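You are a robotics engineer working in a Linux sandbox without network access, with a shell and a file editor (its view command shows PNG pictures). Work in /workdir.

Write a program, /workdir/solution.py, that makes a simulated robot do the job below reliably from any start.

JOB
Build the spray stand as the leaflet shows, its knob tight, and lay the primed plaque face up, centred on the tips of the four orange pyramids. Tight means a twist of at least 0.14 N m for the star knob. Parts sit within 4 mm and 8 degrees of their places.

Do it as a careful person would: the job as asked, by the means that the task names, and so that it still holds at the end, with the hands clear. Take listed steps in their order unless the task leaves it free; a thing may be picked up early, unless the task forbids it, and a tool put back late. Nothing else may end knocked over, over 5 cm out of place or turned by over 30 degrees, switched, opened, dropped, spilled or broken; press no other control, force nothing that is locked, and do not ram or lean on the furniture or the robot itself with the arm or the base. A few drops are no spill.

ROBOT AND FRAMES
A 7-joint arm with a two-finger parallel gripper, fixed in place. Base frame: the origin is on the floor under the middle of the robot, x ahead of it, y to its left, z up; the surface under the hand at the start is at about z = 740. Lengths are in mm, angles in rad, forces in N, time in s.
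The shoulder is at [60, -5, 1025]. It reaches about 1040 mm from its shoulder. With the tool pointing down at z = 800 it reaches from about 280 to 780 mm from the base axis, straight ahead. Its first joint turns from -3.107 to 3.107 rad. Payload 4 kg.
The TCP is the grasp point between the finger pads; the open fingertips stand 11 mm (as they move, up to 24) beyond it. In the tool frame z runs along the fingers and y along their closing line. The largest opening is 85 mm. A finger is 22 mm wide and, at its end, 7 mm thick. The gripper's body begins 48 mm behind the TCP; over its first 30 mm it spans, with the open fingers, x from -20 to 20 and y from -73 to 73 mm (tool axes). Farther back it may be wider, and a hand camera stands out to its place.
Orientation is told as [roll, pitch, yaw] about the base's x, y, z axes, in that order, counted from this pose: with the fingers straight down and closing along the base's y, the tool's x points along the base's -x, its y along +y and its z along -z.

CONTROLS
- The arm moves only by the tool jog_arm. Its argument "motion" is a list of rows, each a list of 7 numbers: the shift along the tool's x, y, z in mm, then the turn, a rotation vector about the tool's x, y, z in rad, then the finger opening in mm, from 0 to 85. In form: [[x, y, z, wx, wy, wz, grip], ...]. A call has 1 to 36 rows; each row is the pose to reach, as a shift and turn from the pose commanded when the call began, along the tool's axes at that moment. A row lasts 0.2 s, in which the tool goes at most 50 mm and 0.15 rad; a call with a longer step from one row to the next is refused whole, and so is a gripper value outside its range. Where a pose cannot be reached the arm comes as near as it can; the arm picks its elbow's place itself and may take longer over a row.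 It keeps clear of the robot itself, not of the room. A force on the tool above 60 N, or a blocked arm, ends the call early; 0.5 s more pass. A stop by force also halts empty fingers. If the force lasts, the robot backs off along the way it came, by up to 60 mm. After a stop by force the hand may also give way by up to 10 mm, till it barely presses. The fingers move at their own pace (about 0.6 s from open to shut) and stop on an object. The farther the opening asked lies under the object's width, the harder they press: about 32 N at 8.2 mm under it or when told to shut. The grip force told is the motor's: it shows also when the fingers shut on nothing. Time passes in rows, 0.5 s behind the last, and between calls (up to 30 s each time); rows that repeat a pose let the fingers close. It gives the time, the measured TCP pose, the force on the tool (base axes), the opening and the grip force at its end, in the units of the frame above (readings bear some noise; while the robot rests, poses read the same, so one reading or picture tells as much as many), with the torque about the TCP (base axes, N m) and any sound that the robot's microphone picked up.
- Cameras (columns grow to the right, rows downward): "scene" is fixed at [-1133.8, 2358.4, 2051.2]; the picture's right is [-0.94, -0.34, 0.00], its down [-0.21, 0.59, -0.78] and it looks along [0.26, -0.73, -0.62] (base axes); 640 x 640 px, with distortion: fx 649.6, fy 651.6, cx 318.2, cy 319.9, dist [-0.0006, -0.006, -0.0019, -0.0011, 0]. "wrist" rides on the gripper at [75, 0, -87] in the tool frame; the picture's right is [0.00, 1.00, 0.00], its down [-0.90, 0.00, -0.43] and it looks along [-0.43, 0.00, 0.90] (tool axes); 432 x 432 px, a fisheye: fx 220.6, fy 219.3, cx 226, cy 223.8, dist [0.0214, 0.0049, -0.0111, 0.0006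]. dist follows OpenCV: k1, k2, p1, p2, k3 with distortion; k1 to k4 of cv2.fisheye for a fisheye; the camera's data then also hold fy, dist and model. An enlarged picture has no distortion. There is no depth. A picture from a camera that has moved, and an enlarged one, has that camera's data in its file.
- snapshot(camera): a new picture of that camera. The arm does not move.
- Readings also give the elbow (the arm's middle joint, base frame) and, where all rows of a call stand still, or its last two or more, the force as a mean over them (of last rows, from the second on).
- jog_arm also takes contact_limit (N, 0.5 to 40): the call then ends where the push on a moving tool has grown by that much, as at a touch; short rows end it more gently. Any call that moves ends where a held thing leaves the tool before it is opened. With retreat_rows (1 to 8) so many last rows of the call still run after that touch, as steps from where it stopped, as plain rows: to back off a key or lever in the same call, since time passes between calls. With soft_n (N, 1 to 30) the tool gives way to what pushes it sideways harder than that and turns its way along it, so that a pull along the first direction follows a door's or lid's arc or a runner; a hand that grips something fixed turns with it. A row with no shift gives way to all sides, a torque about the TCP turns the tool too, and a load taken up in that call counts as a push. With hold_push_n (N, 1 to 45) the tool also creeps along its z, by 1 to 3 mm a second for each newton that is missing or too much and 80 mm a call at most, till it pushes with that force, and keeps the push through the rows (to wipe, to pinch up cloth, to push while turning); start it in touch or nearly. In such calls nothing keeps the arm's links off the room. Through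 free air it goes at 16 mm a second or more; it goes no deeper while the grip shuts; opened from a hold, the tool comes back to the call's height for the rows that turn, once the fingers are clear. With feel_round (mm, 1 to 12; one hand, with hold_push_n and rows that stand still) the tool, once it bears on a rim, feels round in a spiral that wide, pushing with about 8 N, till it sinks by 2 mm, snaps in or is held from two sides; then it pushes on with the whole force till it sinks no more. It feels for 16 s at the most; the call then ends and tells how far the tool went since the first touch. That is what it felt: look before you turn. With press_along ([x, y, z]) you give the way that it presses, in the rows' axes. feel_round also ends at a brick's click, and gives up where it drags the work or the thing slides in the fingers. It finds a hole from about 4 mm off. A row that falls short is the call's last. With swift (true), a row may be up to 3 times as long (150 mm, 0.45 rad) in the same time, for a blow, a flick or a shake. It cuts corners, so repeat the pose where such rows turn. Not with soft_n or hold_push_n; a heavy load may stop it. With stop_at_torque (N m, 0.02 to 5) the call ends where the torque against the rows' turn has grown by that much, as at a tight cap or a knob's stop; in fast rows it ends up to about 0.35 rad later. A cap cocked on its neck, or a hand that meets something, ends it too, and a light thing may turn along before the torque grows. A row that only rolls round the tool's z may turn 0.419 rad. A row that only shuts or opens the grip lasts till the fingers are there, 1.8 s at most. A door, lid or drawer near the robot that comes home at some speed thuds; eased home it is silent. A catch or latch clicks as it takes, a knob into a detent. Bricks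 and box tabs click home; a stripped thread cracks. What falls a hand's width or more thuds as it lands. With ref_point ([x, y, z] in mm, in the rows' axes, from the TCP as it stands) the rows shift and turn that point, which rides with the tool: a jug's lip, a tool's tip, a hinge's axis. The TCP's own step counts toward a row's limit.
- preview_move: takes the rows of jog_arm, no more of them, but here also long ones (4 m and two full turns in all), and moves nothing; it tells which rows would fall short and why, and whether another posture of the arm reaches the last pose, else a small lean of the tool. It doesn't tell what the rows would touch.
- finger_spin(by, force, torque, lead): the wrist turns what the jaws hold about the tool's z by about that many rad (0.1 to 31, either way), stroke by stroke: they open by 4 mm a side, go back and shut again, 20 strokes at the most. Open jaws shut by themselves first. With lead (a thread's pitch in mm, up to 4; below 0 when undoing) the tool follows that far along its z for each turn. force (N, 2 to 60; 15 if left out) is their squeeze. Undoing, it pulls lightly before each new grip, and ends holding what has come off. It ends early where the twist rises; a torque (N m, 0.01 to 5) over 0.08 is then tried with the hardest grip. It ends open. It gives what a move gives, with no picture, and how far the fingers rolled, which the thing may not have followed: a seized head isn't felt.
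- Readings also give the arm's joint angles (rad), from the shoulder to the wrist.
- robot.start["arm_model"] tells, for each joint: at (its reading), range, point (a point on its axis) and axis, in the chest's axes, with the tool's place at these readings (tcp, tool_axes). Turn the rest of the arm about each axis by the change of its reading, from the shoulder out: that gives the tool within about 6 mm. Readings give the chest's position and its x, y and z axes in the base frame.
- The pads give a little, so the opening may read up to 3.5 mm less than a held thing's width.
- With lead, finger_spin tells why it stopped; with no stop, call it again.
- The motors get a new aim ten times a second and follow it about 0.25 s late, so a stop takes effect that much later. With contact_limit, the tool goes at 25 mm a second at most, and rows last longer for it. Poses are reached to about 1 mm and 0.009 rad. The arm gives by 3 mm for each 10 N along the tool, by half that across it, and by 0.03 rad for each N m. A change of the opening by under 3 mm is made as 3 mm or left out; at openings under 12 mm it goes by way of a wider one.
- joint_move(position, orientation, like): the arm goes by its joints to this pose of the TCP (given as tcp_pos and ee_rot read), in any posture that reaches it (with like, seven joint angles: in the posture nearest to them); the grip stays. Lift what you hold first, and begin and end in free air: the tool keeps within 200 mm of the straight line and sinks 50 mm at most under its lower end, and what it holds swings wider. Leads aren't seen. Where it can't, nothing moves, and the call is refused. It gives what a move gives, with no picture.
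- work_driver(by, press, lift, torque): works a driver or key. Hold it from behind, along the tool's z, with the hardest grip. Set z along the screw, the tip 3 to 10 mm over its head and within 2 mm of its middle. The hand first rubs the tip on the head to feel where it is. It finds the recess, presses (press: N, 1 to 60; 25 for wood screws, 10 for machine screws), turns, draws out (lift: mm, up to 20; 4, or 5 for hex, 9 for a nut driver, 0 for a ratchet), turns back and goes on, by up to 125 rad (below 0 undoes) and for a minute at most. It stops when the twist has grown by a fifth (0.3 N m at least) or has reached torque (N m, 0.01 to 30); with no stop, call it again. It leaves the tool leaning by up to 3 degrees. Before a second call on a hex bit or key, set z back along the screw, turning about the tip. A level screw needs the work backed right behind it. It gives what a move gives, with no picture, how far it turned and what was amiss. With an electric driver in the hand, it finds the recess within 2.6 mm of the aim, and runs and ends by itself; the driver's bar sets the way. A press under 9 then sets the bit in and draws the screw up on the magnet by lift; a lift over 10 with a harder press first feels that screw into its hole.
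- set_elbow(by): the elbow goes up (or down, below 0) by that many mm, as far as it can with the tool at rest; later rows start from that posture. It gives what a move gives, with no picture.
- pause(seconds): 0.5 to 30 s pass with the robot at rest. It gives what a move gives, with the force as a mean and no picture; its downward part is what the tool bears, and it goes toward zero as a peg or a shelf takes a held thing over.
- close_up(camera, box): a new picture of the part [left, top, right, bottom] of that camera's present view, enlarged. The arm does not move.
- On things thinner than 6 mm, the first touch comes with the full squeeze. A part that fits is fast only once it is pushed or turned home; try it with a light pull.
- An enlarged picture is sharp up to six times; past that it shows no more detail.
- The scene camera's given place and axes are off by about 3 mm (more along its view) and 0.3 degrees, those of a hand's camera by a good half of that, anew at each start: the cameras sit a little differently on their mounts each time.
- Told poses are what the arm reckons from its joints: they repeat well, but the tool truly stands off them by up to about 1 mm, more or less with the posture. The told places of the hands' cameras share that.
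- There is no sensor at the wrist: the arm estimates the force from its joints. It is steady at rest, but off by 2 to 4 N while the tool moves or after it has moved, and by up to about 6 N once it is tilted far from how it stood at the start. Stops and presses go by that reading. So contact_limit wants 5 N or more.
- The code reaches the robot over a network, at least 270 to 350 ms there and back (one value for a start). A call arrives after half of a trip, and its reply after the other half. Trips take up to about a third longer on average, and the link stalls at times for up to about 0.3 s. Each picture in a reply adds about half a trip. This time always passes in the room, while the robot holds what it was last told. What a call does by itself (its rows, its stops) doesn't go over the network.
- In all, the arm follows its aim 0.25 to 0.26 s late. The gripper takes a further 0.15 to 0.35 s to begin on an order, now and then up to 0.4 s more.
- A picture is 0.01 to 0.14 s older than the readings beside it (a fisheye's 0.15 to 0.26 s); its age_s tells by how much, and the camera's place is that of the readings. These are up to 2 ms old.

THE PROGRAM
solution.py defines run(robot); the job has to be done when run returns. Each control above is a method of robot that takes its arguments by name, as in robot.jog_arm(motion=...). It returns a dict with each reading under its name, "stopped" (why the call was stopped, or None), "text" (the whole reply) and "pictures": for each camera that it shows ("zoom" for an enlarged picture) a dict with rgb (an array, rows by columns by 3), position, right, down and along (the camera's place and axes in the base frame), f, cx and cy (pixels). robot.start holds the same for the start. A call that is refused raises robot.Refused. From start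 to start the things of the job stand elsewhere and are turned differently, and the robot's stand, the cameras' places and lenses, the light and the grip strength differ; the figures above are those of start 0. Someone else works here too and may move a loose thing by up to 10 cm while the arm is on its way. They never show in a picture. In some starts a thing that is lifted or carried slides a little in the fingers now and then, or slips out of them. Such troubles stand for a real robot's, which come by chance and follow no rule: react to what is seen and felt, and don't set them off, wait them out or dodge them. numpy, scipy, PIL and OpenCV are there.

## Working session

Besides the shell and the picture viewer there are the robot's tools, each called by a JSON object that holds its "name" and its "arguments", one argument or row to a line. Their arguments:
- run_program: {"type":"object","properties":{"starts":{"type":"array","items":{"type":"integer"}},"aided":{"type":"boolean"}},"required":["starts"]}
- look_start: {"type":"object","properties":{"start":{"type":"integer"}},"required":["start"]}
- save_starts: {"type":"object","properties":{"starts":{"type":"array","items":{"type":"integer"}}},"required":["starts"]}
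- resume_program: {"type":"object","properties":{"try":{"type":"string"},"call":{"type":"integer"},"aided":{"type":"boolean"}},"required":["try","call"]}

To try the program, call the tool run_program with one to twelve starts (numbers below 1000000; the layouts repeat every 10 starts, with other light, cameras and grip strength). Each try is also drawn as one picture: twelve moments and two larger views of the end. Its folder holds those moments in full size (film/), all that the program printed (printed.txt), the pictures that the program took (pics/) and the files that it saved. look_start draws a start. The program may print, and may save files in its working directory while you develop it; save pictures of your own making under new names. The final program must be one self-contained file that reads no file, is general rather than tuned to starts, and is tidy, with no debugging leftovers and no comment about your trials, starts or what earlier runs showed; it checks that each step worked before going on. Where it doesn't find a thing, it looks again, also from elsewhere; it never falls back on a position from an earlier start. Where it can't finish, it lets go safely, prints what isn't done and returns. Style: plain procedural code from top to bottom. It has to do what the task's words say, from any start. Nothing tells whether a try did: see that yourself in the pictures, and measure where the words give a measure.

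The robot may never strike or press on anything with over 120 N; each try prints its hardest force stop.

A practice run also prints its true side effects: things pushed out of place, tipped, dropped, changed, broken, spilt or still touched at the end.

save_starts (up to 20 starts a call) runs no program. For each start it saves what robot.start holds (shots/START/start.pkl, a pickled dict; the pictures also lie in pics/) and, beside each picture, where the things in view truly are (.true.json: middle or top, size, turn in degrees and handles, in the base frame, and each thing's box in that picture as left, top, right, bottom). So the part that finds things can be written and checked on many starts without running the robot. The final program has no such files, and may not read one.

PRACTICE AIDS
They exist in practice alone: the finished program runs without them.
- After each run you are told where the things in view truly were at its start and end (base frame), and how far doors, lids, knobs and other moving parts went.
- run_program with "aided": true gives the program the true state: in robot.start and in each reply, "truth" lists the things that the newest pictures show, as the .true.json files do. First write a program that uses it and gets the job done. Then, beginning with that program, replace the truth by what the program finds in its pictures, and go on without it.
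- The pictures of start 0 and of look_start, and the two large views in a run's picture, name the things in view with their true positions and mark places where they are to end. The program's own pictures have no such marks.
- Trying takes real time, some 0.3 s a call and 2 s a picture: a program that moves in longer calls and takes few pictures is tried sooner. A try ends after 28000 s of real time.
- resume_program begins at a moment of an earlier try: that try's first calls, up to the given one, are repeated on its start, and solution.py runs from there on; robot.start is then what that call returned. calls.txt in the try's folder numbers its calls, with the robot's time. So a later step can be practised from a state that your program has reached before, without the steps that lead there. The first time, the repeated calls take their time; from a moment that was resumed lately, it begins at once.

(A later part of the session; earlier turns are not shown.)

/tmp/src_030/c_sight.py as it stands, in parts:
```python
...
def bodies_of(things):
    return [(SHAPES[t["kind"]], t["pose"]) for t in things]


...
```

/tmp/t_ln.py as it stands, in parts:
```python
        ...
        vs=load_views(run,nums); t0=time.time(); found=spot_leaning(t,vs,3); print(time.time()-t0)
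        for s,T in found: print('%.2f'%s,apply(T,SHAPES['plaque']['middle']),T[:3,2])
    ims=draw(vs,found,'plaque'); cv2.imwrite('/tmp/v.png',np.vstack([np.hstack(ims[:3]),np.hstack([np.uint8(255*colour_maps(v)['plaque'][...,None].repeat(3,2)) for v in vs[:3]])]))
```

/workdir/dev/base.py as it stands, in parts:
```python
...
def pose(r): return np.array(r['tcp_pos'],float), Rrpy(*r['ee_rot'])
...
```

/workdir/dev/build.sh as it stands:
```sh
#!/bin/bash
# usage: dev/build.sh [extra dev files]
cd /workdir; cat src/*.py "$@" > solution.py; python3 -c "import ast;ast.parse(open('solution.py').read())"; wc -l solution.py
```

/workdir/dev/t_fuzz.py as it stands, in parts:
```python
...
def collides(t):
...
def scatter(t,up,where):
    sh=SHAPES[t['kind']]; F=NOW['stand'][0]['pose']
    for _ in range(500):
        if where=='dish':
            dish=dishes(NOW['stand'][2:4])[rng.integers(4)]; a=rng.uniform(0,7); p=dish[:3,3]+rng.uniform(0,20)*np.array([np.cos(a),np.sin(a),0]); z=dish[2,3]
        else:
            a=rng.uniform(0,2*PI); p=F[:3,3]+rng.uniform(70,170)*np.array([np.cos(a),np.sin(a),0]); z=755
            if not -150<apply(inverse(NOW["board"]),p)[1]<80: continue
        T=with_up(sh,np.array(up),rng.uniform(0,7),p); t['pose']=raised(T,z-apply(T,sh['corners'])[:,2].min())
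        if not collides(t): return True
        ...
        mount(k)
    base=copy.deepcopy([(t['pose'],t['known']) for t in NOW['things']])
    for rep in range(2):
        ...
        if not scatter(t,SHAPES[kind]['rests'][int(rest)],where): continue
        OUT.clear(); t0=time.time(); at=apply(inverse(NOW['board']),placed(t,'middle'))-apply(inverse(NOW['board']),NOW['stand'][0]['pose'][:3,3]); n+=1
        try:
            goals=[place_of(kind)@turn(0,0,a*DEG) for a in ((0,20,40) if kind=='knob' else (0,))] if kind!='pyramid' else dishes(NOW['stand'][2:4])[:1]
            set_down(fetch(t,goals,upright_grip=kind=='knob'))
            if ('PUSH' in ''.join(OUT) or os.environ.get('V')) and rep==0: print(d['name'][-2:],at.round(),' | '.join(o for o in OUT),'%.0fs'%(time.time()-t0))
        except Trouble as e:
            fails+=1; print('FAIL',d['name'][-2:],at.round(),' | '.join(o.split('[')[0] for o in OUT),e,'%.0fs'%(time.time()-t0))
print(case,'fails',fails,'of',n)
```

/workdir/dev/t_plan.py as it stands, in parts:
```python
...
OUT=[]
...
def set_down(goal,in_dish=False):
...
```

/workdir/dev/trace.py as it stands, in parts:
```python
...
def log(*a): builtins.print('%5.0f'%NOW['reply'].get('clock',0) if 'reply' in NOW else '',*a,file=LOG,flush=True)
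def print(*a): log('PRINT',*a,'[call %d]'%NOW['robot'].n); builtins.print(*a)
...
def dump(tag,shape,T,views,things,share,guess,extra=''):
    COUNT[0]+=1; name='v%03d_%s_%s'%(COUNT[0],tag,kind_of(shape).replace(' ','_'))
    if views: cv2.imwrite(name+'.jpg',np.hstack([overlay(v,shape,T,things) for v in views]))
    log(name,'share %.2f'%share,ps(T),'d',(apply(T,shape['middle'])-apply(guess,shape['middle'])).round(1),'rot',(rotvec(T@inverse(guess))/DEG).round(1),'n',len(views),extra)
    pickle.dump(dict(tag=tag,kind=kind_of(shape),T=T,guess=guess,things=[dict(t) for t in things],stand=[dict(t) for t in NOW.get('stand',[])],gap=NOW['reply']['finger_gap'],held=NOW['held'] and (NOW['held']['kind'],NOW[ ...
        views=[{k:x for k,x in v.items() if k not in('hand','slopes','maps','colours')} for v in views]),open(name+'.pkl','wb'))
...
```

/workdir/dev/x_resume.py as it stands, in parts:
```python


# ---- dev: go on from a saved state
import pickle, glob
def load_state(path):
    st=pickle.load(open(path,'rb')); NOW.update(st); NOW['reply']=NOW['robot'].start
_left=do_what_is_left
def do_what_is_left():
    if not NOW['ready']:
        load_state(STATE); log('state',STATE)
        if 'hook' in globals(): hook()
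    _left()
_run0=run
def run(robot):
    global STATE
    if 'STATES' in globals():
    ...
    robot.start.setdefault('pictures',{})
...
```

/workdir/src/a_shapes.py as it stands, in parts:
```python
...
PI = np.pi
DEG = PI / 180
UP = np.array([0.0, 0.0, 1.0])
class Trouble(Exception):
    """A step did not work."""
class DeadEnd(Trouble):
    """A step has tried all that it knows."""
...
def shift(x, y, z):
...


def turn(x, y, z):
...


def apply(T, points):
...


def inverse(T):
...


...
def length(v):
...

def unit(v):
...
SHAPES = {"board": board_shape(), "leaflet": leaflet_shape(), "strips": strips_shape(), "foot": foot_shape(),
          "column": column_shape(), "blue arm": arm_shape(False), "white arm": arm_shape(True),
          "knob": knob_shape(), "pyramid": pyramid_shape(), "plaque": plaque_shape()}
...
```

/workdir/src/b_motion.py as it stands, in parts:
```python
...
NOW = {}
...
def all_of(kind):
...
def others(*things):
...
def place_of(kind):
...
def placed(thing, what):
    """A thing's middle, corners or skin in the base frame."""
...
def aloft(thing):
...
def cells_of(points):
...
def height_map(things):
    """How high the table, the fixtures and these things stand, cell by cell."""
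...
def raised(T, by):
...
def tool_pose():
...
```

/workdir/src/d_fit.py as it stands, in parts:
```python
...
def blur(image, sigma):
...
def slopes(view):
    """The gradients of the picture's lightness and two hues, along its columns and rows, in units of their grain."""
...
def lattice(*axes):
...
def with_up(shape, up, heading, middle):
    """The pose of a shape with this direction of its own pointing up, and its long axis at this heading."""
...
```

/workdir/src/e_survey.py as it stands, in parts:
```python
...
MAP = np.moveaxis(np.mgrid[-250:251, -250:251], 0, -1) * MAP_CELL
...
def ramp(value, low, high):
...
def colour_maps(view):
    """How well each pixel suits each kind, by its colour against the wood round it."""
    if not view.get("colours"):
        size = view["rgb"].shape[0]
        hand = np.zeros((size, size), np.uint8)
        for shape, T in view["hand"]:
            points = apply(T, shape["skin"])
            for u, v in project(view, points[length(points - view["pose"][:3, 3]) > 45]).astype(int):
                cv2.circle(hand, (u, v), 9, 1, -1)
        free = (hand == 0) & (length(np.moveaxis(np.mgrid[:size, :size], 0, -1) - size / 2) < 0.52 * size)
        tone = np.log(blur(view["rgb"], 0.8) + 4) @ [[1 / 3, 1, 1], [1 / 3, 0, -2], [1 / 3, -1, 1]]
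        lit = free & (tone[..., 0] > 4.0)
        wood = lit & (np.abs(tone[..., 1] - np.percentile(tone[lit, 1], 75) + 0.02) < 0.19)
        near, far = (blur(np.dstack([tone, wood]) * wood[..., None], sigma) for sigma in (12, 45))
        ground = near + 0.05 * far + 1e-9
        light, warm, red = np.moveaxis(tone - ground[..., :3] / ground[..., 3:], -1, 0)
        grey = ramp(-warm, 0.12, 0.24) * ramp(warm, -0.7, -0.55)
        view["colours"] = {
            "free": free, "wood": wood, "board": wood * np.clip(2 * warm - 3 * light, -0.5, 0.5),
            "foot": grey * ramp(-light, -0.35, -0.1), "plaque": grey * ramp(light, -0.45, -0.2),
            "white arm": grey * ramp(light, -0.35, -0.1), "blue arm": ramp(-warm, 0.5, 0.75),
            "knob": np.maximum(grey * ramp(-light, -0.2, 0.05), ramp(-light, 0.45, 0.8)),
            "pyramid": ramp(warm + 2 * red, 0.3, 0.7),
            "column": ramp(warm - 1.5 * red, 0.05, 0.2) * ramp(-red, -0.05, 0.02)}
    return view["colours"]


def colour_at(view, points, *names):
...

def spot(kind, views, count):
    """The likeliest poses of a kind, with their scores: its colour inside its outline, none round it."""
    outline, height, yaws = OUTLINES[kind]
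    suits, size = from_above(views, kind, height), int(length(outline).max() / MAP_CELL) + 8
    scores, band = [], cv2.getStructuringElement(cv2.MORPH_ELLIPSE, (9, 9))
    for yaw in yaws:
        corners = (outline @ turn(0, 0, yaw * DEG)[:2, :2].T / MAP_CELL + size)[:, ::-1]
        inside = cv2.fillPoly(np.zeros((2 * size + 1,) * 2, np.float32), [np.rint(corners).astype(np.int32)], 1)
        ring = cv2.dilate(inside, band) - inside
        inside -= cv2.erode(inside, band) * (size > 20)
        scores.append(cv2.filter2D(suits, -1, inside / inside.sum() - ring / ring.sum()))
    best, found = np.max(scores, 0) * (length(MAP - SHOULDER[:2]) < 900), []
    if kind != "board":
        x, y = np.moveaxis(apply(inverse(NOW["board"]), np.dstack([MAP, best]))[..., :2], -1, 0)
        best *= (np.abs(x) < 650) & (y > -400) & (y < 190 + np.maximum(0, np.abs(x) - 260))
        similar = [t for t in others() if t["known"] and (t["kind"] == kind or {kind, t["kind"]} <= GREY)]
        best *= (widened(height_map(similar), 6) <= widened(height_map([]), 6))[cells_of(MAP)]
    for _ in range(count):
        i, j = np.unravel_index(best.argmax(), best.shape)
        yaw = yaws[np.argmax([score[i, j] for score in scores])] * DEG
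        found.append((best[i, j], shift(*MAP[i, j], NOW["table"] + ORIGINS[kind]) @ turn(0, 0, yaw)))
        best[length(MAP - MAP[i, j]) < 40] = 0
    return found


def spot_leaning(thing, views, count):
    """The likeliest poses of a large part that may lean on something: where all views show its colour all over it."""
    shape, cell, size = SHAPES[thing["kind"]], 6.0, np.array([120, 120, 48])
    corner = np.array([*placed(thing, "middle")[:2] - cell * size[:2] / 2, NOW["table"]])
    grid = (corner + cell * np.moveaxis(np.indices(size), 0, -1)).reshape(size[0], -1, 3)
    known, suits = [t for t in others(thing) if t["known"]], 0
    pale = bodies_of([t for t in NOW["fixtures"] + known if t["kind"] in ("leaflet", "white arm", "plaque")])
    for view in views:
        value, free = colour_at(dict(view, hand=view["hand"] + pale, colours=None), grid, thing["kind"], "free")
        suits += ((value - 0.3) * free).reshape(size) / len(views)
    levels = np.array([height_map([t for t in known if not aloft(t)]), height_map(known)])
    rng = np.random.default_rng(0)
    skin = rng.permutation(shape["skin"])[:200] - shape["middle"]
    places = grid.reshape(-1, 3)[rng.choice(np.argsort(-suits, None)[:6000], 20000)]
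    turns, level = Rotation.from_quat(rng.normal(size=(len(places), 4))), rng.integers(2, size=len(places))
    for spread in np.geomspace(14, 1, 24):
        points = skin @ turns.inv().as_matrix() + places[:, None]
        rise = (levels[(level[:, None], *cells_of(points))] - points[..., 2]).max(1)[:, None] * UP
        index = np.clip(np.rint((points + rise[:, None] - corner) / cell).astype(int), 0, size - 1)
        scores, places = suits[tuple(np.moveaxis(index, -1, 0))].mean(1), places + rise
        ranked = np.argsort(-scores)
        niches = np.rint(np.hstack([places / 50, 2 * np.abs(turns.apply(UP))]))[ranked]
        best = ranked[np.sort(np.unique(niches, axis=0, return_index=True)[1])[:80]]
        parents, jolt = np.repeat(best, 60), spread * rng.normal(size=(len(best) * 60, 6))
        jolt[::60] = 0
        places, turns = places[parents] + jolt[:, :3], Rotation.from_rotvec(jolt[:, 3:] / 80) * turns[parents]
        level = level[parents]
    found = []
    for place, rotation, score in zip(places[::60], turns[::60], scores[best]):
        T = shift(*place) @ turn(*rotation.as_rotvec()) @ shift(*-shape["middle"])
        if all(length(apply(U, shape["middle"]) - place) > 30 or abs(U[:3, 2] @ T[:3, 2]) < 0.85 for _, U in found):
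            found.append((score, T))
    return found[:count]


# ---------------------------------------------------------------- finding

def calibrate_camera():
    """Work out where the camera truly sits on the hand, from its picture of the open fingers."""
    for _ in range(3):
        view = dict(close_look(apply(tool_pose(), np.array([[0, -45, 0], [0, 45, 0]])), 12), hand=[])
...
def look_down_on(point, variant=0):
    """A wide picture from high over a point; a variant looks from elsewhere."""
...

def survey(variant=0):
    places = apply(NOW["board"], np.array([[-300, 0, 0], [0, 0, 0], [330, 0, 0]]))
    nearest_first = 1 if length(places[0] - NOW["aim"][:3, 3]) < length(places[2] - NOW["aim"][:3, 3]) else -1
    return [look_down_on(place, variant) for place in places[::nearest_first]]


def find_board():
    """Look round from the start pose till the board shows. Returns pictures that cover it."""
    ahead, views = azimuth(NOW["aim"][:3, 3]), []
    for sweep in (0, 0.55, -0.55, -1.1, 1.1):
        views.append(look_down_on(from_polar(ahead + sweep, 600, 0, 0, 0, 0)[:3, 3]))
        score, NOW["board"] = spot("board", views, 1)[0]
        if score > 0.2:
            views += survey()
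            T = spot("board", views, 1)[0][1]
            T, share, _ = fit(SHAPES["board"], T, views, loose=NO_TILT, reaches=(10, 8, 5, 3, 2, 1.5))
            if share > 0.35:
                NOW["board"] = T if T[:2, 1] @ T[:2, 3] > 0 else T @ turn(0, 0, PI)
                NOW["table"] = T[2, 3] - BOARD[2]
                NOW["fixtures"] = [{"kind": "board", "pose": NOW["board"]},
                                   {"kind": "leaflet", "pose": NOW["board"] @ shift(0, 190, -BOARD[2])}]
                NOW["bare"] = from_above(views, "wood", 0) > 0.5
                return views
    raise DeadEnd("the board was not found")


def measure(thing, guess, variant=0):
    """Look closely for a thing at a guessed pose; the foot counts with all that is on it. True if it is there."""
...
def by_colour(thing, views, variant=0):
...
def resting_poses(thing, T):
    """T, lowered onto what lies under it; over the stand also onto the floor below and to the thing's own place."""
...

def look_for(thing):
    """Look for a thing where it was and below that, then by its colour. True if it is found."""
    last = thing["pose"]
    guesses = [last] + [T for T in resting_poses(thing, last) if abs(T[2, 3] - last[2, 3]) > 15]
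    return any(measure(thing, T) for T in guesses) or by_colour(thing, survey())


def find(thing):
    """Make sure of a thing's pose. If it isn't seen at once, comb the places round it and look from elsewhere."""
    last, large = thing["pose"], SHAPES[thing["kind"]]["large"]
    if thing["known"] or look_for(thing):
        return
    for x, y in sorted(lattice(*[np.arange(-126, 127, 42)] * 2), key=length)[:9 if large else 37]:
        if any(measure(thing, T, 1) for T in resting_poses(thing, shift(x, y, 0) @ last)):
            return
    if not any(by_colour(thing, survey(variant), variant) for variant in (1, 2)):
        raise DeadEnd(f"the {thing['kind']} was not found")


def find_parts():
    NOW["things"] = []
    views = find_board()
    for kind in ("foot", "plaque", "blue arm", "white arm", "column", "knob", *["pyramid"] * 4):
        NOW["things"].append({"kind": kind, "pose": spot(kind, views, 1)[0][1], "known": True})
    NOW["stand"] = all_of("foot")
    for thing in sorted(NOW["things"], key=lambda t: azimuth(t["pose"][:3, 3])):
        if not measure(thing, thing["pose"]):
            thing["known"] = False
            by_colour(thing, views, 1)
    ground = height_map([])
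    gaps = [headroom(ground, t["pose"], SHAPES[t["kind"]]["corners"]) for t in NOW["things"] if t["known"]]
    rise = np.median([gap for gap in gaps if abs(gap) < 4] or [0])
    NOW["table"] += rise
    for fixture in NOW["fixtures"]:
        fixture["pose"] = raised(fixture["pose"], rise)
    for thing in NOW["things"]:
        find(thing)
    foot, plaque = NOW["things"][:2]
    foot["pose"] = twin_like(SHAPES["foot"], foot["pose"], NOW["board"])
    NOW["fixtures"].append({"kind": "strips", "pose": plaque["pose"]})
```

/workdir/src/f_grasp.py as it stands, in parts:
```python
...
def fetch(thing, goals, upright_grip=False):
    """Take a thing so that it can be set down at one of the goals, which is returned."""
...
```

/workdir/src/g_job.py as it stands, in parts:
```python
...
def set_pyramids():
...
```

View /tmp/v.png

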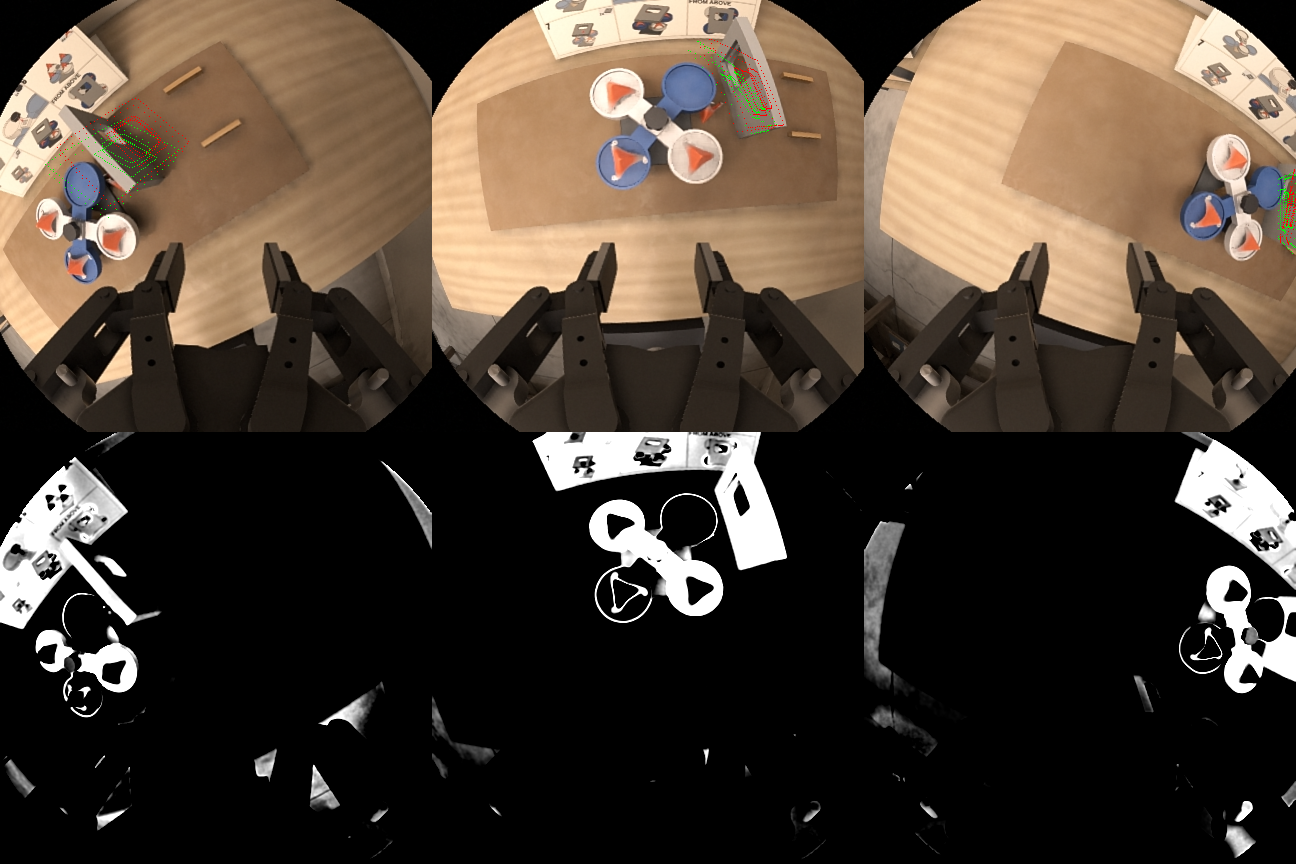

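```bash
cd /workdir && python3 - <<'E'
p='src/e_survey.py'; s=open(p).read()
old=s[s.index("def spot_leaning("):s.index("# ---------------------------------------------------------------- finding")]
new='''def spot_leaning(thing, views, count):
    """The likeliest poses of a large part that may lean on something, by its colour and edges in all views.

    Poses are drawn at random and lowered onto the floor or the stand; the best of each sort are varied again and again.
    """
    shape, cell, size = SHAPES[thing["kind"]], 5.0, np.array([140, 140, 52])
    corner = np.array([*placed(thing, "middle")[:2] - cell * size[:2] / 2, NOW["table"]])
    grid = (corner + cell * np.moveaxis(np.indices(size), 0, -1)).reshape(size[0], -1, 3)
    known, suits = [t for t in others(thing) if t["known"]], 0
    pale = bodies_of([t for t in NOW["fixtures"] + known if t["kind"] in ("leaflet", "white arm", "plaque")])
    for view in views:
        view = dict(view, hand=view["hand"] + pale, colours=None)
        colour, shade, edges, free = colour_at(view, grid, thing["kind"], "shade", "edges", "free")
        suits += (np.array([np.maximum(colour, 0.3 * shade), edges]) - 0.3) * free / len(views)
    suits = np.pad((suits * on_bench(grid)).reshape(2, *size), ((0, 0), (0, 1), (0, 1), (0, 1)))
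    levels = np.array([height_map([t for t in known if not aloft(t)]), height_map(known)])
    rng = np.random.default_rng(0)
    body = np.vstack([rng.permutation(p)[:120] for p in (shape["skin"], shape["edges"][:, :3])]) - shape["middle"]
    places = grid.reshape(-1, 3)[rng.choice(np.argsort(-suits[0, :-1, :-1, :-1], None)[:9000], 20000)]
    turns, level = Rotation.from_quat(rng.normal(size=(len(places), 4))), rng.integers(2, size=len(places))
    for spread in np.geomspace(14, 1.5, 30):
        points = body @ turns.inv().as_matrix() + places[:, None]
        rise = (levels[(level[:, None], *cells_of(points))] - points[..., 2]).max(1)[:, None] * UP
        index = np.clip(np.rint((points + rise[:, None] - corner) / cell).astype(int), -1, size)
        scores = suits[(np.arange(len(body)) // 120, *np.moveaxis(index, -1, 0))].mean(1)
        ranked, places = np.argsort(-scores), places + rise
        sorts = np.rint(np.hstack([places / 50, 2 * turns.apply(UP), turns.apply(shape["axis"])]))[ranked]
        best = ranked[np.sort(np.unique(sorts, axis=0, return_index=True)[1])[:100]]
        parents, jolt = np.repeat(best, 60), spread * rng.normal(size=(len(best) * 60, 6))
        jolt[::60] = 0
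        places, turns = places[parents] + jolt[:, :3], Rotation.from_rotvec(jolt[:, 3:] / 80) * turns[parents]
        level = level[parents]
    found = []
    for place, rotation, score in zip(places[::60], turns[::60], scores[best]):
        T = shift(*place) @ turn(*rotation.as_rotvec()) @ shift(*-shape["middle"])
        if all(length(apply(U, shape["middle"]) - place) > 30 or abs(U[:3, 2] @ T[:3, 2]) < 0.85 for _, U in found):
            found.append((score, T))
    return found[:count]


'''
s=s.replace(old,new)
s=s.replace('''def spot(kind''','''def on_bench(points):
    """Which points are over the part of the table where the things of the job can lie."""
    x, y, _ = np.moveaxis(apply(inverse(NOW["board"]), points), -1, 0)
    return (np.abs(x) < 650) & (y > -400) & (y < 190 + np.maximum(0, np.abs(x) - 260))


def spot(kind''')
s=s.replace('''        x, y = np.moveaxis(apply(inverse(NOW["board"]), np.dstack([MAP, best]))[..., :2], -1, 0)
        best *= (np.abs(x) < 650) & (y > -400) & (y < 190 + np.maximum(0, np.abs(x) - 260))
''','''        best *= on_bench(np.dstack([MAP, best]))
''')
s=s.replace('''            "foot": grey''','''            "shade": ramp(-light, 0.3, 0.6), "edges": ramp(blur(length(np.dstack(slopes(view))), 1.2), 3, 9),
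            "foot": grey''')
open(p,'w').write(s)
E
sed -i "s/\['plaque'\]\[/['edges'][/" /tmp/t_ln.py; python3 /tmp/t_ln.py
```

```text
5.871066331863403Traceback (most recent call last):
  File "/tmp/t_ln.py", line 23, in <module>
    for s,T in found: print('%.2f'%s,apply(T,SHAPES['edges']['middle']),T[:3,2])
                                             ~~~~~~^^^^^^^^^
KeyError: 'edges'
```

View /tmp/v.png

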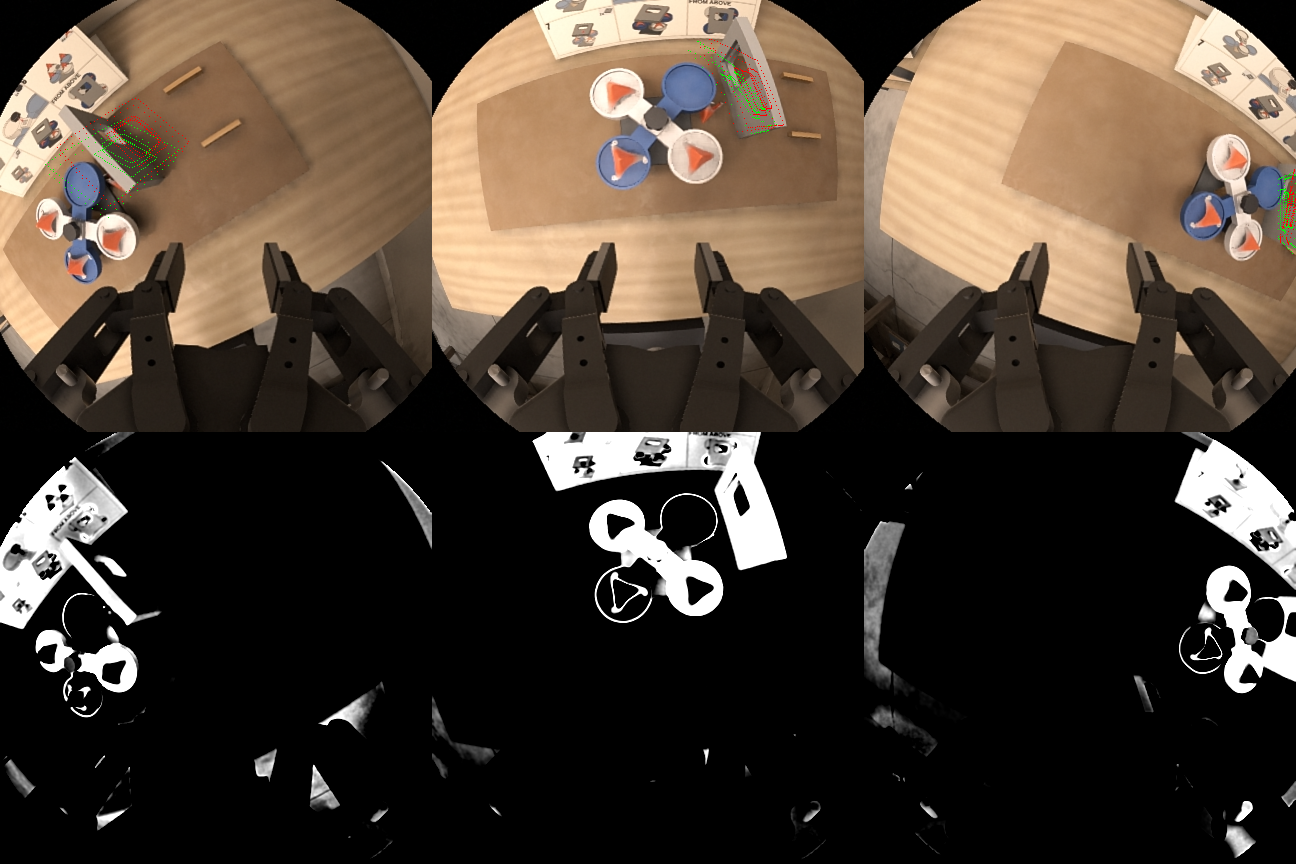

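```bash
cd /workdir && sed -i "s/SHAPES\['edges'\]/SHAPES['plaque']/" /tmp/t_ln.py; python3 /tmp/t_ln.py && python3 -c "
import cv2; im=cv2.imread('/tmp/v.png'); cv2.imwrite('/tmp/v.png',cv2.vconcat([im[:250],im[432:682]]))"
```

```text
5.747664213180542
0.13 [ 403.98 -433.38  848.18] [ 0.41 -0.89 -0.19]
0.12 [617.88   9.26 829.61] [-0.06 -0.96 -0.28]
0.12 [ 411.61 -384.76  817.73] [-0.32 -0.58  0.75]
5.567245721817017
0.44 [ 709.49 -278.31  776.1 ] [-0.04  0.11  0.99]
0.27 [ 701.25 -243.32  827.02] [-0.08  0.93  0.36]
0.26 [ 699.93 -276.03  809.19] [0.49 0.09 0.87]
5.187349557876587
0.22 [ 696.64 -196.14  812.78] [ 0.49 -0.46  0.74]
0.20 [ 695.73 -197.44  831.57] [-0.11  0.98 -0.15]
0.19 [ 680.03 -161.88  845.87] [ 0.56 -0.55  0.62]
```

View /tmp/v.png

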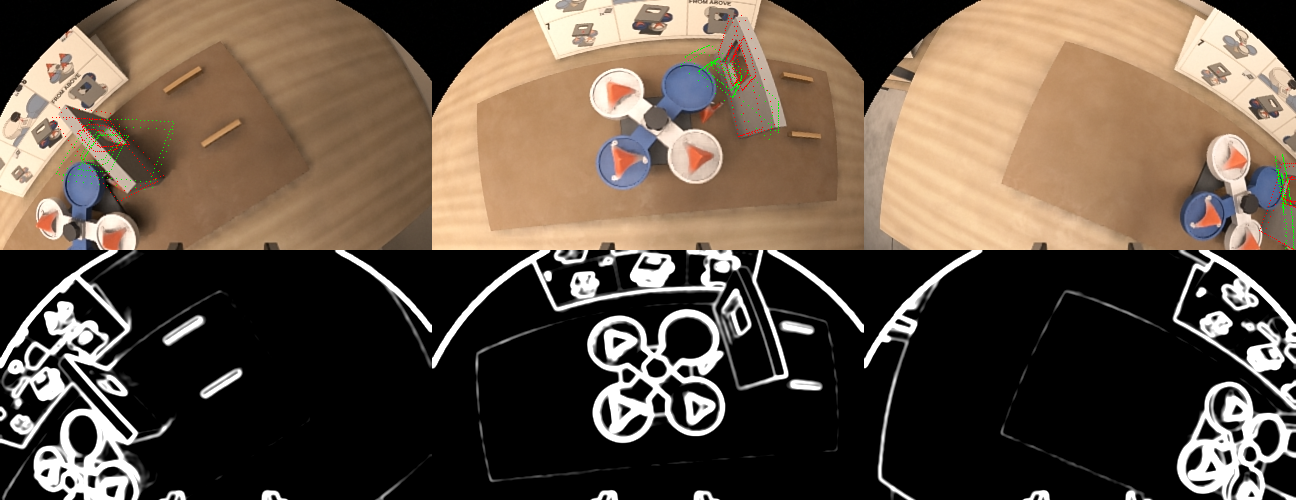

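```bash
cd /workdir && python3 - <<'E'
p='src/e_survey.py'; s=open(p).read()
old=s[s.index("def survey("):s.index("def find_board(")]
new='''def survey(variant=0, steps=(-300, 0, 330), middle=None):
    """Wide pictures from places along the board."""
    places = (NOW["board"][:3, 3] if middle is None else middle) + np.outer(steps, NOW["board"][:3, 0])
    nearest_first = 1 if length(places[0] - NOW["aim"][:3, 3]) < length(places[-1] - NOW["aim"][:3, 3]) else -1
    return [look_down_on(place, variant) for place in places[::nearest_first]]


'''
s=s.replace(old,new)
old=s[s.index("def look_for("):s.index("def find_parts(")]
new='''def look_for(thing):
    """Look for a thing where it was and below that, then by its colour. True if it is found."""
    last, large = thing["pose"], SHAPES[thing["kind"]]["large"]
    guesses = [last] + [T for T in resting_poses(thing, last) if abs(T[2, 3] - last[2, 3]) > 15]
    if any(measure(thing, T) for T in guesses[:1 if large else None]):
        return True
    if large and thing["kind"] != "foot":
        views = [view for variant in range(3) for view in survey(variant, (-190, 0, 190), placed(thing, "middle"))]
        guesses = spot_leaning(thing, views, 4)
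        thing["pose"] = guesses[0]
        if any(measure(thing, T, variant) for variant in (0, 1) for T in guesses[:4 - 2 * variant]):
            return True
        thing["pose"] = last
    return by_colour(thing, survey())


def find(thing):
    """Make sure of a thing's pose. If it isn't seen at once, comb the places round it and look from elsewhere."""
    last, large = thing["pose"], SHAPES[thing["kind"]]["large"]
    if thing["known"] or look_for(thing):
        return
    for x, y in sorted(lattice(*[np.arange(-126, 127, 42)] * 2), key=length)[:1 if large else 37]:
        if any(measure(thing, T, 1) for T in resting_poses(thing, shift(x, y, 0) @ last)):
            return
    if not any(by_colour(thing, survey(variant), variant) for variant in (1, 2)):
        raise DeadEnd(f"the {thing['kind']} was not found")


'''
s=s.replace(old,new)
old=s[s.index("    for place, rotation, score in zip("):s.index("    return found[:count]")]
new='''    for place, rotation in zip(places[::60], turns[::60]):
        T = shift(*place) @ turn(*rotation.as_rotvec()) @ shift(*-shape["middle"])
        if all(length(apply(U, shape["middle"]) - place) > 30 or abs(U[:3, 2] @ T[:3, 2]) < 0.85 for U in found):
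            found.append(T)
'''
s=s.replace(old,new)
open(p,'w').write(s)

s=open('dev/t_fuzz.py').read()
s=s.replace("""        if where=='dish':""","""        if where=='lean':
            a=rng.uniform(0,2*PI); p=F[:3,3]+rng.uniform(40,170)*np.array([np.cos(a),np.sin(a),0])
            if not -150<apply(inverse(NOW["board"]),p)[1]<80: continue
            out=unit(p-F[:3,3]); ax=np.cross(out,UP); yaw=a+rng.normal(0,.2)+(rng.integers(4)*PI/2 if t['kind']=='plaque' else 0)
            T0=with_up(sh,np.array(up),yaw,p); last=None
            for ang in np.arange(88,10,-2)*DEG:
                T=shift(*p)@turn(*-ax*-ang)@shift(*-p)@T0
                c=apply(T,sh['corners']); low=c[c[:,2].argmin()]; T=shift(*(-((low-p)@out)*out+70*out))@T
                t['pose']=raised(T,755-low[2])
                if collides(t): break
                last=t['pose']
            else: continue
            if last is None: continue
            t['pose']=last; return True
        if where=='dish':""")
s=s.replace("print('FAIL',d['name'][-2:],at.round(),","print('FAIL',d['name'][-2:],at.round(),up0,").replace("print(d['name'][-2:],at.round(),","print(d['name'][-2:],at.round(),up0,").replace("        OUT.clear(); t0","        up0=t['pose'][2,:3].round(2)\n        OUT.clear(); t0")
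s=s.replace("    base=copy","    if kind=='plaque': set_pyramids()\n    base=copy").replace("            set_down(fetch(t,goals","            set_down(fetch(t,goals")
s=s.replace("            goals=[place_of(kind)","            goals=[raised(NOW['stand'][0]['pose'],122)] if kind=='plaque' else [place_of(kind)")
open('dev/t_fuzz.py','w').write(s)
E
(V=1 timeout 280 python3 dev/t_fuzz.py "plaque,0,lean" 0 2>&1 | sed 's/\[[-0-9,]*\] |/ |/g' | cut -c1-250 > /tmp/f1.txt) & (V=1 timeout 280 python3 dev/t_fuzz.py "plaque,3,near" 0 2>&1 | sed 's/\[[-0-9,]*\] |/ |/g'| cut -c1-250 > /tmp/f2.txt); wait; cat /tmp/f1.txt /tmp/f2.txt
```

```text
20 [300. 126.  41.] [0.08 0.3  0.95] pla 1.3 l15 tilt0 hand33>15 0s
21 [ 83. 189.  79.] [-0.76 -0.2   0.62] pla 1.5 l30 tilt0 hand24>30 0s
22 [295. -73.  65.] [-0.07 -0.58  0.81] pla 0.7 l0 tilt0 hand36>0 0s
23 [ 51. 186.  80.] [0.15 0.7  0.69] pla 1.3 l15 tilt0 hand51>15 0s
24 [-151.  152.   65.] [0.03 0.61 0.79] pla 0.7 l0 tilt0 hand38>0 0s
25 [312.  -3.  47.] [-0.35 -0.14  0.93] pla 0.2 l0 tilt0 hand22>0 0s
26 [ 14. 202.  85.] [-0.25  0.67  0.69] pla 1.8 l15 tilt0 hand43>15 0s
27 [-115.  171.   79.] [0.79 0.17 0.59] pla 1.5 l0 tilt0 hand54>0 0s
28 [234. 145.  60.] [0.04 0.56 0.83] pla 1.8 l15 tilt0 hand49>15 0s
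29 [-132.  148.   61.] [ 0.67 -0.06  0.74] PARK pla 0.4 l0 tilt0 hand42>0 | pla 1.2 l15 1s
plaque,0,lean fails 0 of 20
20 [139. -61.  10.] [ 0.  0. -1.] PARK pla 3.0 l180 tilt180 hand0>0 | PARK pla 4.7 l-135 tilt90 hand45>45 | PARK pla 5.3 l-45 tilt0 hand45>45 | pla 0.1 l0 4s
21 [-152.   69.   10.] [ 0.  0. -1.] PUSH pla [-27 -65] tilt12 | PARK pla 3.0 l180 tilt180 hand0>0 | PARK pla 4.9 l135 tilt90 hand45>45 | pla 2.1 l30 tilt0 hand60>30 7s
22 [-162.  -24.   10.] [ 0.  0. -1.] PARK pla 4.2 l-135 tilt90 hand45>45 | PARK pla 4.7 l-45 tilt0 hand45>45 | pla 0.5 l0 2s
23 [-146.   61.   10.] [ 0.  0. -1.] PUSH pla [-27 -65] tilt12 | PARK pla 3.0 l180 tilt180 hand0>0 | PARK pla 4.8 l135 tilt90 hand45>45 | pla 2.8 l30 tilt0 hand60>30 9s
FAIL 24 [160. -32.  10.] [ 0.  0. -1.] PUSH pla  there is no way to take the plaque 14s
25 [-140.   63.   10.] [ 0.  0. -1.] PUSH pla [-28 -28] tilt12 | PARK pla 3.8 l180 tilt180 hand0>0 | PARK pla 5.3 l135 tilt90 hand45>45 | pla 6.3 l45 tilt0 hand45>45 7s
26 [136. -87.  10.] [ 0.  0. -1.] PARK pla 5.5 l135 tilt90 hand45>45 | pla 3.0 l30 tilt0 hand60>30 2s
27 [-161.    1.   10.] [ 0.  0. -1.] PARK pla 3.8 l-135 tilt90 hand45>45 | PARK pla 5.0 l-45 tilt0 hand45>45 | pla 0.5 l0 2s
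FAIL 28 [-159.   53.   10.] [ 0.  0. -1.] PUSH pla  | PUSH pla  | PUSH pla  | PUSH pla  | PARK pla 3.1 l180 tilt180 hand0>0 | PARK pla 4.6 l135 tilt90 hand45>45 | PARK pla 6.7 l45 tilt0 hand45>45 there is no way to bring the plaque to its place 21s
29 [-160.   49.   10.] [ 0.  0. -1.] PARK pla 3.9 l180 tilt180 hand0>0 | PARK pla 5.6 l135 tilt90 hand45>45 | PARK pla 2.7 l30 tilt0 hand60>30 | PARK pla 0.0 l0 | PARK pla 0.0 l0 | pla 1.2 l15 6s
FAIL 29 [-169.   -8.   10.] [ 0.  0. -1.] PUSH pla  | PUSH pla  there is no way to take the plaque 16s
plaque,3,near fails 3 of 20
```

```bash
cd /workdir && cat > /tmp/cfg.py <<'E'

STATE='/workdir/runs/023_start41/state_lay_plaque_417.pkl'
def hook():
    t=all_of('plaque')[0]; NOW['aim']=tool_pose(); t['pose']=shift(641,-86,907)@turn(0,0,-PI/2); t['known']=False
    NOW.update(held=t,hold=inverse(tool_pose())@t['pose'],width=33,release=48,gap=0); raise Trouble('test')
E
cat >> dev/trace.py <<'E'
_spot_leaning=spot_leaning
def spot_leaning(thing,views,count):
    t=time.process_time(); r=_spot_leaning(thing,views,count); COUNT[0]+=1
    log('v%03d_leaning'%COUNT[0],thing['kind'],[(apply(T,SHAPES[thing['kind']]['middle']).round().tolist(),T[2,:3].round(1).tolist()) for T in r],'%.0fs'%(time.process_time()-t))
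    pickle.dump(dict(thing=NOW['things'].index(thing) if False else [k for k,x in enumerate(NOW['things']) if x is thing][0],now={k:v for k,v in NOW.items() if k not in ('robot','reply')},gap=NOW['reply']['finger_gap'],
        views=[{k:x for k,x in v.items() if k not in('hand','slopes','maps','colours')} for v in views]),open('v%03d_leaning.pkl'%COUNT[0],'wb'))
    return r
E
dev/build.sh dev/x_resume.py /tmp/cfg.py dev/trace.py; sed -n 486,494p runs/023_start41/calls.txt
```

```text
1872 solution.py
486 1072.1 s jog_arm
487 1073.6 s jog_arm
488 1078.5 s jog_arm
489 1080.1 s jog_arm
490 1081.9 s jog_arm
491 1083.7 s pause
492 1085.6 s jog_arm
493 1087.0 s jog_arm
494 1089.6 s jog_arm
```

{"name": "resume_program", "arguments": {
  "try": "023_start41",
  "call": 490
}}

```text
start 41: the program ran to its end; ended at 2637 s after 660 calls; force stops 0; side effects: none; picture: runs/034_start41/film.png
truly, at the start (base frame, mm): square column middle [416.0, -354.0, 765.0], turned -171.0 degrees; blue cross arm middle [627.0, 205.0, 765.0], turned 0.0 degrees; white cross arm middle [627.0, 320.0, 771.0], turned 0.0 degrees; orange pyramid middle [552.0, 108.0, 778.0], turned 120.0 degrees; orange pyramid middle [512.0, -47.0, 778.0], turned -174.0 degrees; orange pyramid middle [709.0, -222.0, 778.0], turned 15.0 degrees; orange pyramid middle [747.0, -63.0, 778.0], turned -157.0 degrees; primed plaque middle [672.0, -360.0, 784.0], turned -90.0 degrees; star knob middle [436.0, -277.0, 749.0], turned 95.0 degrees; stand foot middle [627.0, -50.0, 807.0], turned -90.0 degrees; spray kit board middle [627.0, -50.0, 757.0], turned -90.0 degrees
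truly, at the end (base frame, mm): square column middle [628.0, -49.0, 790.0], turned 135.0 degrees; blue cross arm middle [627.0, -50.0, 825.0], turned -47.0 degrees; white cross arm middle [627.0, -50.0, 831.0], turned 40.0 degrees; orange pyramid middle [679.0, 2.0, 853.0], turned 148.0 degrees; orange pyramid middle [579.0, 12.0, 853.0], turned 30.0 degrees; orange pyramid middle [700.0, -136.0, 844.0], turned -16.0 degrees; orange pyramid middle [365.0, -433.0, 764.0], turned 166.0 degrees; primed plaque middle [656.0, -146.0, 828.0], turned 95.0 degrees; star knob middle [627.0, -50.0, 856.0], turned 132.0 degrees; stand foot middle [627.0, -50.0, 807.0], turned -90.0 degrees; spray kit board middle [627.0, -50.0, 757.0], turned -90.0 degrees
Setback: test.
Setback: the pyramids don't stand in their dishes.
Setback: there is no way to take the plaque.
Setback: there is no way to take the plaque.
Setback: there is no way to take the plaque.
Setback: there is no way to take the plaque.
Not done: the pyramids, the plaque could not be put in place.
```

```bash
cd /workdir; grep -v "  jog\| plan " runs/034_start41/log.txt | head -40 | cut -c1-190; grep -c . runs/034_start41/log.txt; grep "STEP\|PRINT" runs/034_start41/log.txt | cut -c1-80 | tail -30
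```

```text
 1082 state /workdir/runs/023_start41/state_lay_plaque_417.pkl
 1082 PRINT Setback: test. [call 0]
 1082 ==== STEP put_down [] after call 0
 1093 v001_locate_plaque share 0.29 [647.3 -79.0 834.9 | yaw -77.8 tilt 89.5] d [ 8.4 -2.3 -4.5] rot [89.  10.4  9.6] n 2 5s
 1129 v002_leaning plaque [([665.0, -147.0, 833.0], [-0.8, 0.1, 0.5]), ([690.0, -127.0, 847.0], [-0.6, -0.5, 0.6])] 8s
 1143 v003_locate_plaque share 0.77 [662.3 -138.7 830.5 | yaw -68.4 tilt 59.7] d [-1.6  0.1  2.5] rot [ 1.2  0.  -0.9] n 4 3s
 1156 v004_locate_pyramid share 0.77 [568.2 -106.6 830.3 | yaw 33.8 tilt 1.6] d [-3.4  0.7 -0. ] rot [1.3 0.9 3.4] n 2 1s
 1167 v005_locate_pyramid share 0.59 [686.0 -112.8 853.6 | yaw 35.7 tilt 41.8] d [ -0.3 -18.3  17.7] rot [41.3 -6.8  5.1] n 2 4s
 1181 v006_locate_pyramid share 0.66 [685.2 -114.3 851.7 | yaw 40.6 tilt 49.4] d [-1.6 -3.3 -3.8] rot [ 6.9 -5.9  2.8] n 2 4s
 1192 v007_locate_pyramid share 0.81 [682.5 4.4 830.3 | yaw -87.9 tilt 0.0] d [-3.1 -1.1 -0.2] rot [0.  0.  2.1] n 2 1s
 1199 v008_locate_pyramid share 0.86 [574.3 2.8 831.9 | yaw -87.2 tilt 0.0] d [ 3.2 -2.7  2. ] rot [0.  0.  3.2] n 2 1s
 1199 ==== STEP set_pyramids [] after call 54
 1199 ==== STEP park ['plaque'] after call 54
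 1230 v009_locate_plaque share 0.87 [660.8 -137.7 833.0 | yaw -71.1 tilt 68.2] d [ 27.7 -11.1   1.3] rot [ 7.7  4.7 -0.8] n 4 10s
 1246 v010_locate_plaque share 0.87 [661.2 -137.4 832.5 | yaw -71.1 tilt 68.2] d [ 0.4  0.3 -0.6] rot [ 0.  -0.1 -0. ] n 4 3s
 1246 ==== STEP park ['pyramid'] after call 74
 1256 v011_near_pyramid share 0.79 [568.9 -107.1 830.3 | yaw 35.1 tilt 1.6] d [ 0.7 -0.5 -0. ] rot [-0.  -0.   1.3] n 1 
 1273 v012_hold_pyramid share 0.82 [370.3 -432.4 764.5 | yaw 44.2 tilt 0.7] d [ 0.1 -0.3 -0.6] rot [-0.7  0.2 -1. ] n 1 gap 29.6
 1286 v013_locate_pyramid share 0.86 [370.6 -432.4 740.4 | yaw 45.5 tilt 0.0] d [-0.2 -0.9 -0.2] rot [0.1 0.1 0.7] n 2 1s
 1286 ==== STEP park ['plaque'] after call 94
 1315 v014_locate_plaque share 0.63 [670.9 -157.0 840.5 | yaw -79.7 tilt 104.4] d [ 33.8 -13.6   2.1] rot [-165.1  -45.9  -17.1] n 4 9s
 1330 v015_locate_plaque share 0.84 [662.4 -138.1 835.8 | yaw -68.8 tilt 77.4] d [-3.6  1.2 -0.2] rot [-170.   -51.   -16.5] n 4 9s
 1330 ==== STEP park ['pyramid'] after call 113
 1372 v016_locate_plaque share 0.48 [631.3 -131.9 828.7 | yaw -86.7 tilt 90.0] d [-5.2 -5.9 -9.2] rot [ 11.5   7.8 -12.7] n 4 9s
 1414 v017_leaning plaque [([676.0, -157.0, 834.0], [-1.0, 0.1, 0.1]), ([684.0, -153.0, 863.0], [-0.6, 0.8, 0.2]), ([657.0, -151.0, 876.0], [-0.1, 0.9, 0.3]), ([727.0, -129.0, 858.0], [0.8, 
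 1430 v018_locate_plaque share 0.79 [668.2 -148.4 827.7 | yaw -86.7 tilt 90.0] d [-7.7 -0.7 -6.1] rot [ 6.9  4.8 -7.5] n 4 4s
 1430 ==== STEP park ['plaque'] after call 152
 1461 v019_locate_plaque share 0.85 [668.4 -145.5 827.0 | yaw -83.6 tilt 89.7] d [28.1 -8.6 -0.7] rot [-0.3  0.1  3.2] n 4 4s
 1473 v020_locate_plaque share 0.92 [670.2 -164.4 828.2 | yaw -83.5 tilt 90.0] d [-0.4 -0.   1.2] rot [-178.5  -20.5    0.2] n 4 3s
 1473 ==== STEP park ['pyramid'] after call 171
 1503 v021_locate_plaque share 0.79 [667.9 -141.1 828.2 | yaw -79.0 tilt 90.0] d [28.  -6.7 -0. ] rot [177.9  27.5   0. ] n 4 4s
 1514 v022_locate_plaque share 0.84 [668.7 -140.7 827.9 | yaw -78.9 tilt 90.0] d [ 0.8  0.4 -0.3] rot [-0.   0.   0.1] n 4 4s
 1514 ==== STEP park ['plaque'] after call 190
 1553 v023_locate_plaque share 0.82 [653.5 -140.2 828.3 | yaw -86.0 tilt 90.0] d [ 9.4 -4.7  0.4] rot [-0.   0.  -7.2] n 4 4s
 1553 ==== STEP park ['pyramid'] after call 206
 1585 v024_locate_plaque share 0.86 [653.3 -138.0 826.9 | yaw -85.2 tilt 90.0] d [28.2 -8.8 -1.4] rot [0.  0.  0.8] n 4 4s
 1597 v025_locate_plaque share 0.84 [654.1 -138.5 826.9 | yaw -85.2 tilt 89.7] d [ 0.8 -0.5  0. ] rot [-0.3  0.   0.1] n 4 4s
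 1597 ==== STEP park ['plaque'] after call 225
 1629 v026_locate_plaque share 0.87 [653.8 -137.9 827.7 | yaw -85.6 tilt 91.9] d [ 28.3 -10.5   0.4] rot [ 2.2  0.1 -0.4] n 4 4s
 1642 v027_locate_plaque share 0.83 [654.5 -138.2 828.1 | yaw -85.6 tilt 91.8] d [ 0.6 -0.3  0.4] rot [-0.1  0.1  0. ] n 4 4s
412
 1784 ==== STEP park ['plaque'] after call 305
 1832 ==== STEP park ['pyramid'] after call 326
 1880 ==== STEP park ['plaque'] after call 347
 1925 ==== STEP park ['pyramid'] after call 368
 1981 ==== STEP park ['plaque'] after call 389
 2029 ==== STEP park ['pyramid'] after call 410
 2081 ==== STEP park ['plaque'] after call 431
 2133 ==== STEP park ['pyramid'] after call 452
 2183 PRINT Setback: the pyramids don't stand in their dishes. [call 473]
 2183 ==== STEP set_pyramids [] after call 473
 2183 ==== STEP park ['plaque'] after call 473
 2231 ==== STEP park ['pyramid'] after call 494
 2282 ==== STEP park ['plaque'] after call 515
 2330 ==== STEP park ['pyramid'] after call 536
 2379 ==== STEP park ['plaque'] after call 556
 2427 ==== STEP park ['pyramid'] after call 577
 2476 ==== STEP park ['plaque'] after call 598
 2523 ==== STEP park ['pyramid'] after call 619
 2573 ==== STEP park ['plaque'] after call 640
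 2573 PRINT Setback: there is no way to take the plaque. [call 640]
 2590 ==== STEP set_pyramids [] after call 646
 2590 ==== STEP park ['plaque'] after call 646
 2590 PRINT Setback: there is no way to take the plaque. [call 646]
 2606 ==== STEP set_pyramids [] after call 652
 2606 ==== STEP park ['plaque'] after call 652
 2606 PRINT Setback: there is no way to take the plaque. [call 652]
 2622 ==== STEP set_pyramids [] after call 659
 2622 ==== STEP park ['plaque'] after call 659
 2622 PRINT Setback: there is no way to take the plaque. [call 659]
 2637 PRINT Not done: the pyramids, the plaque could not be put in place. [call 
```

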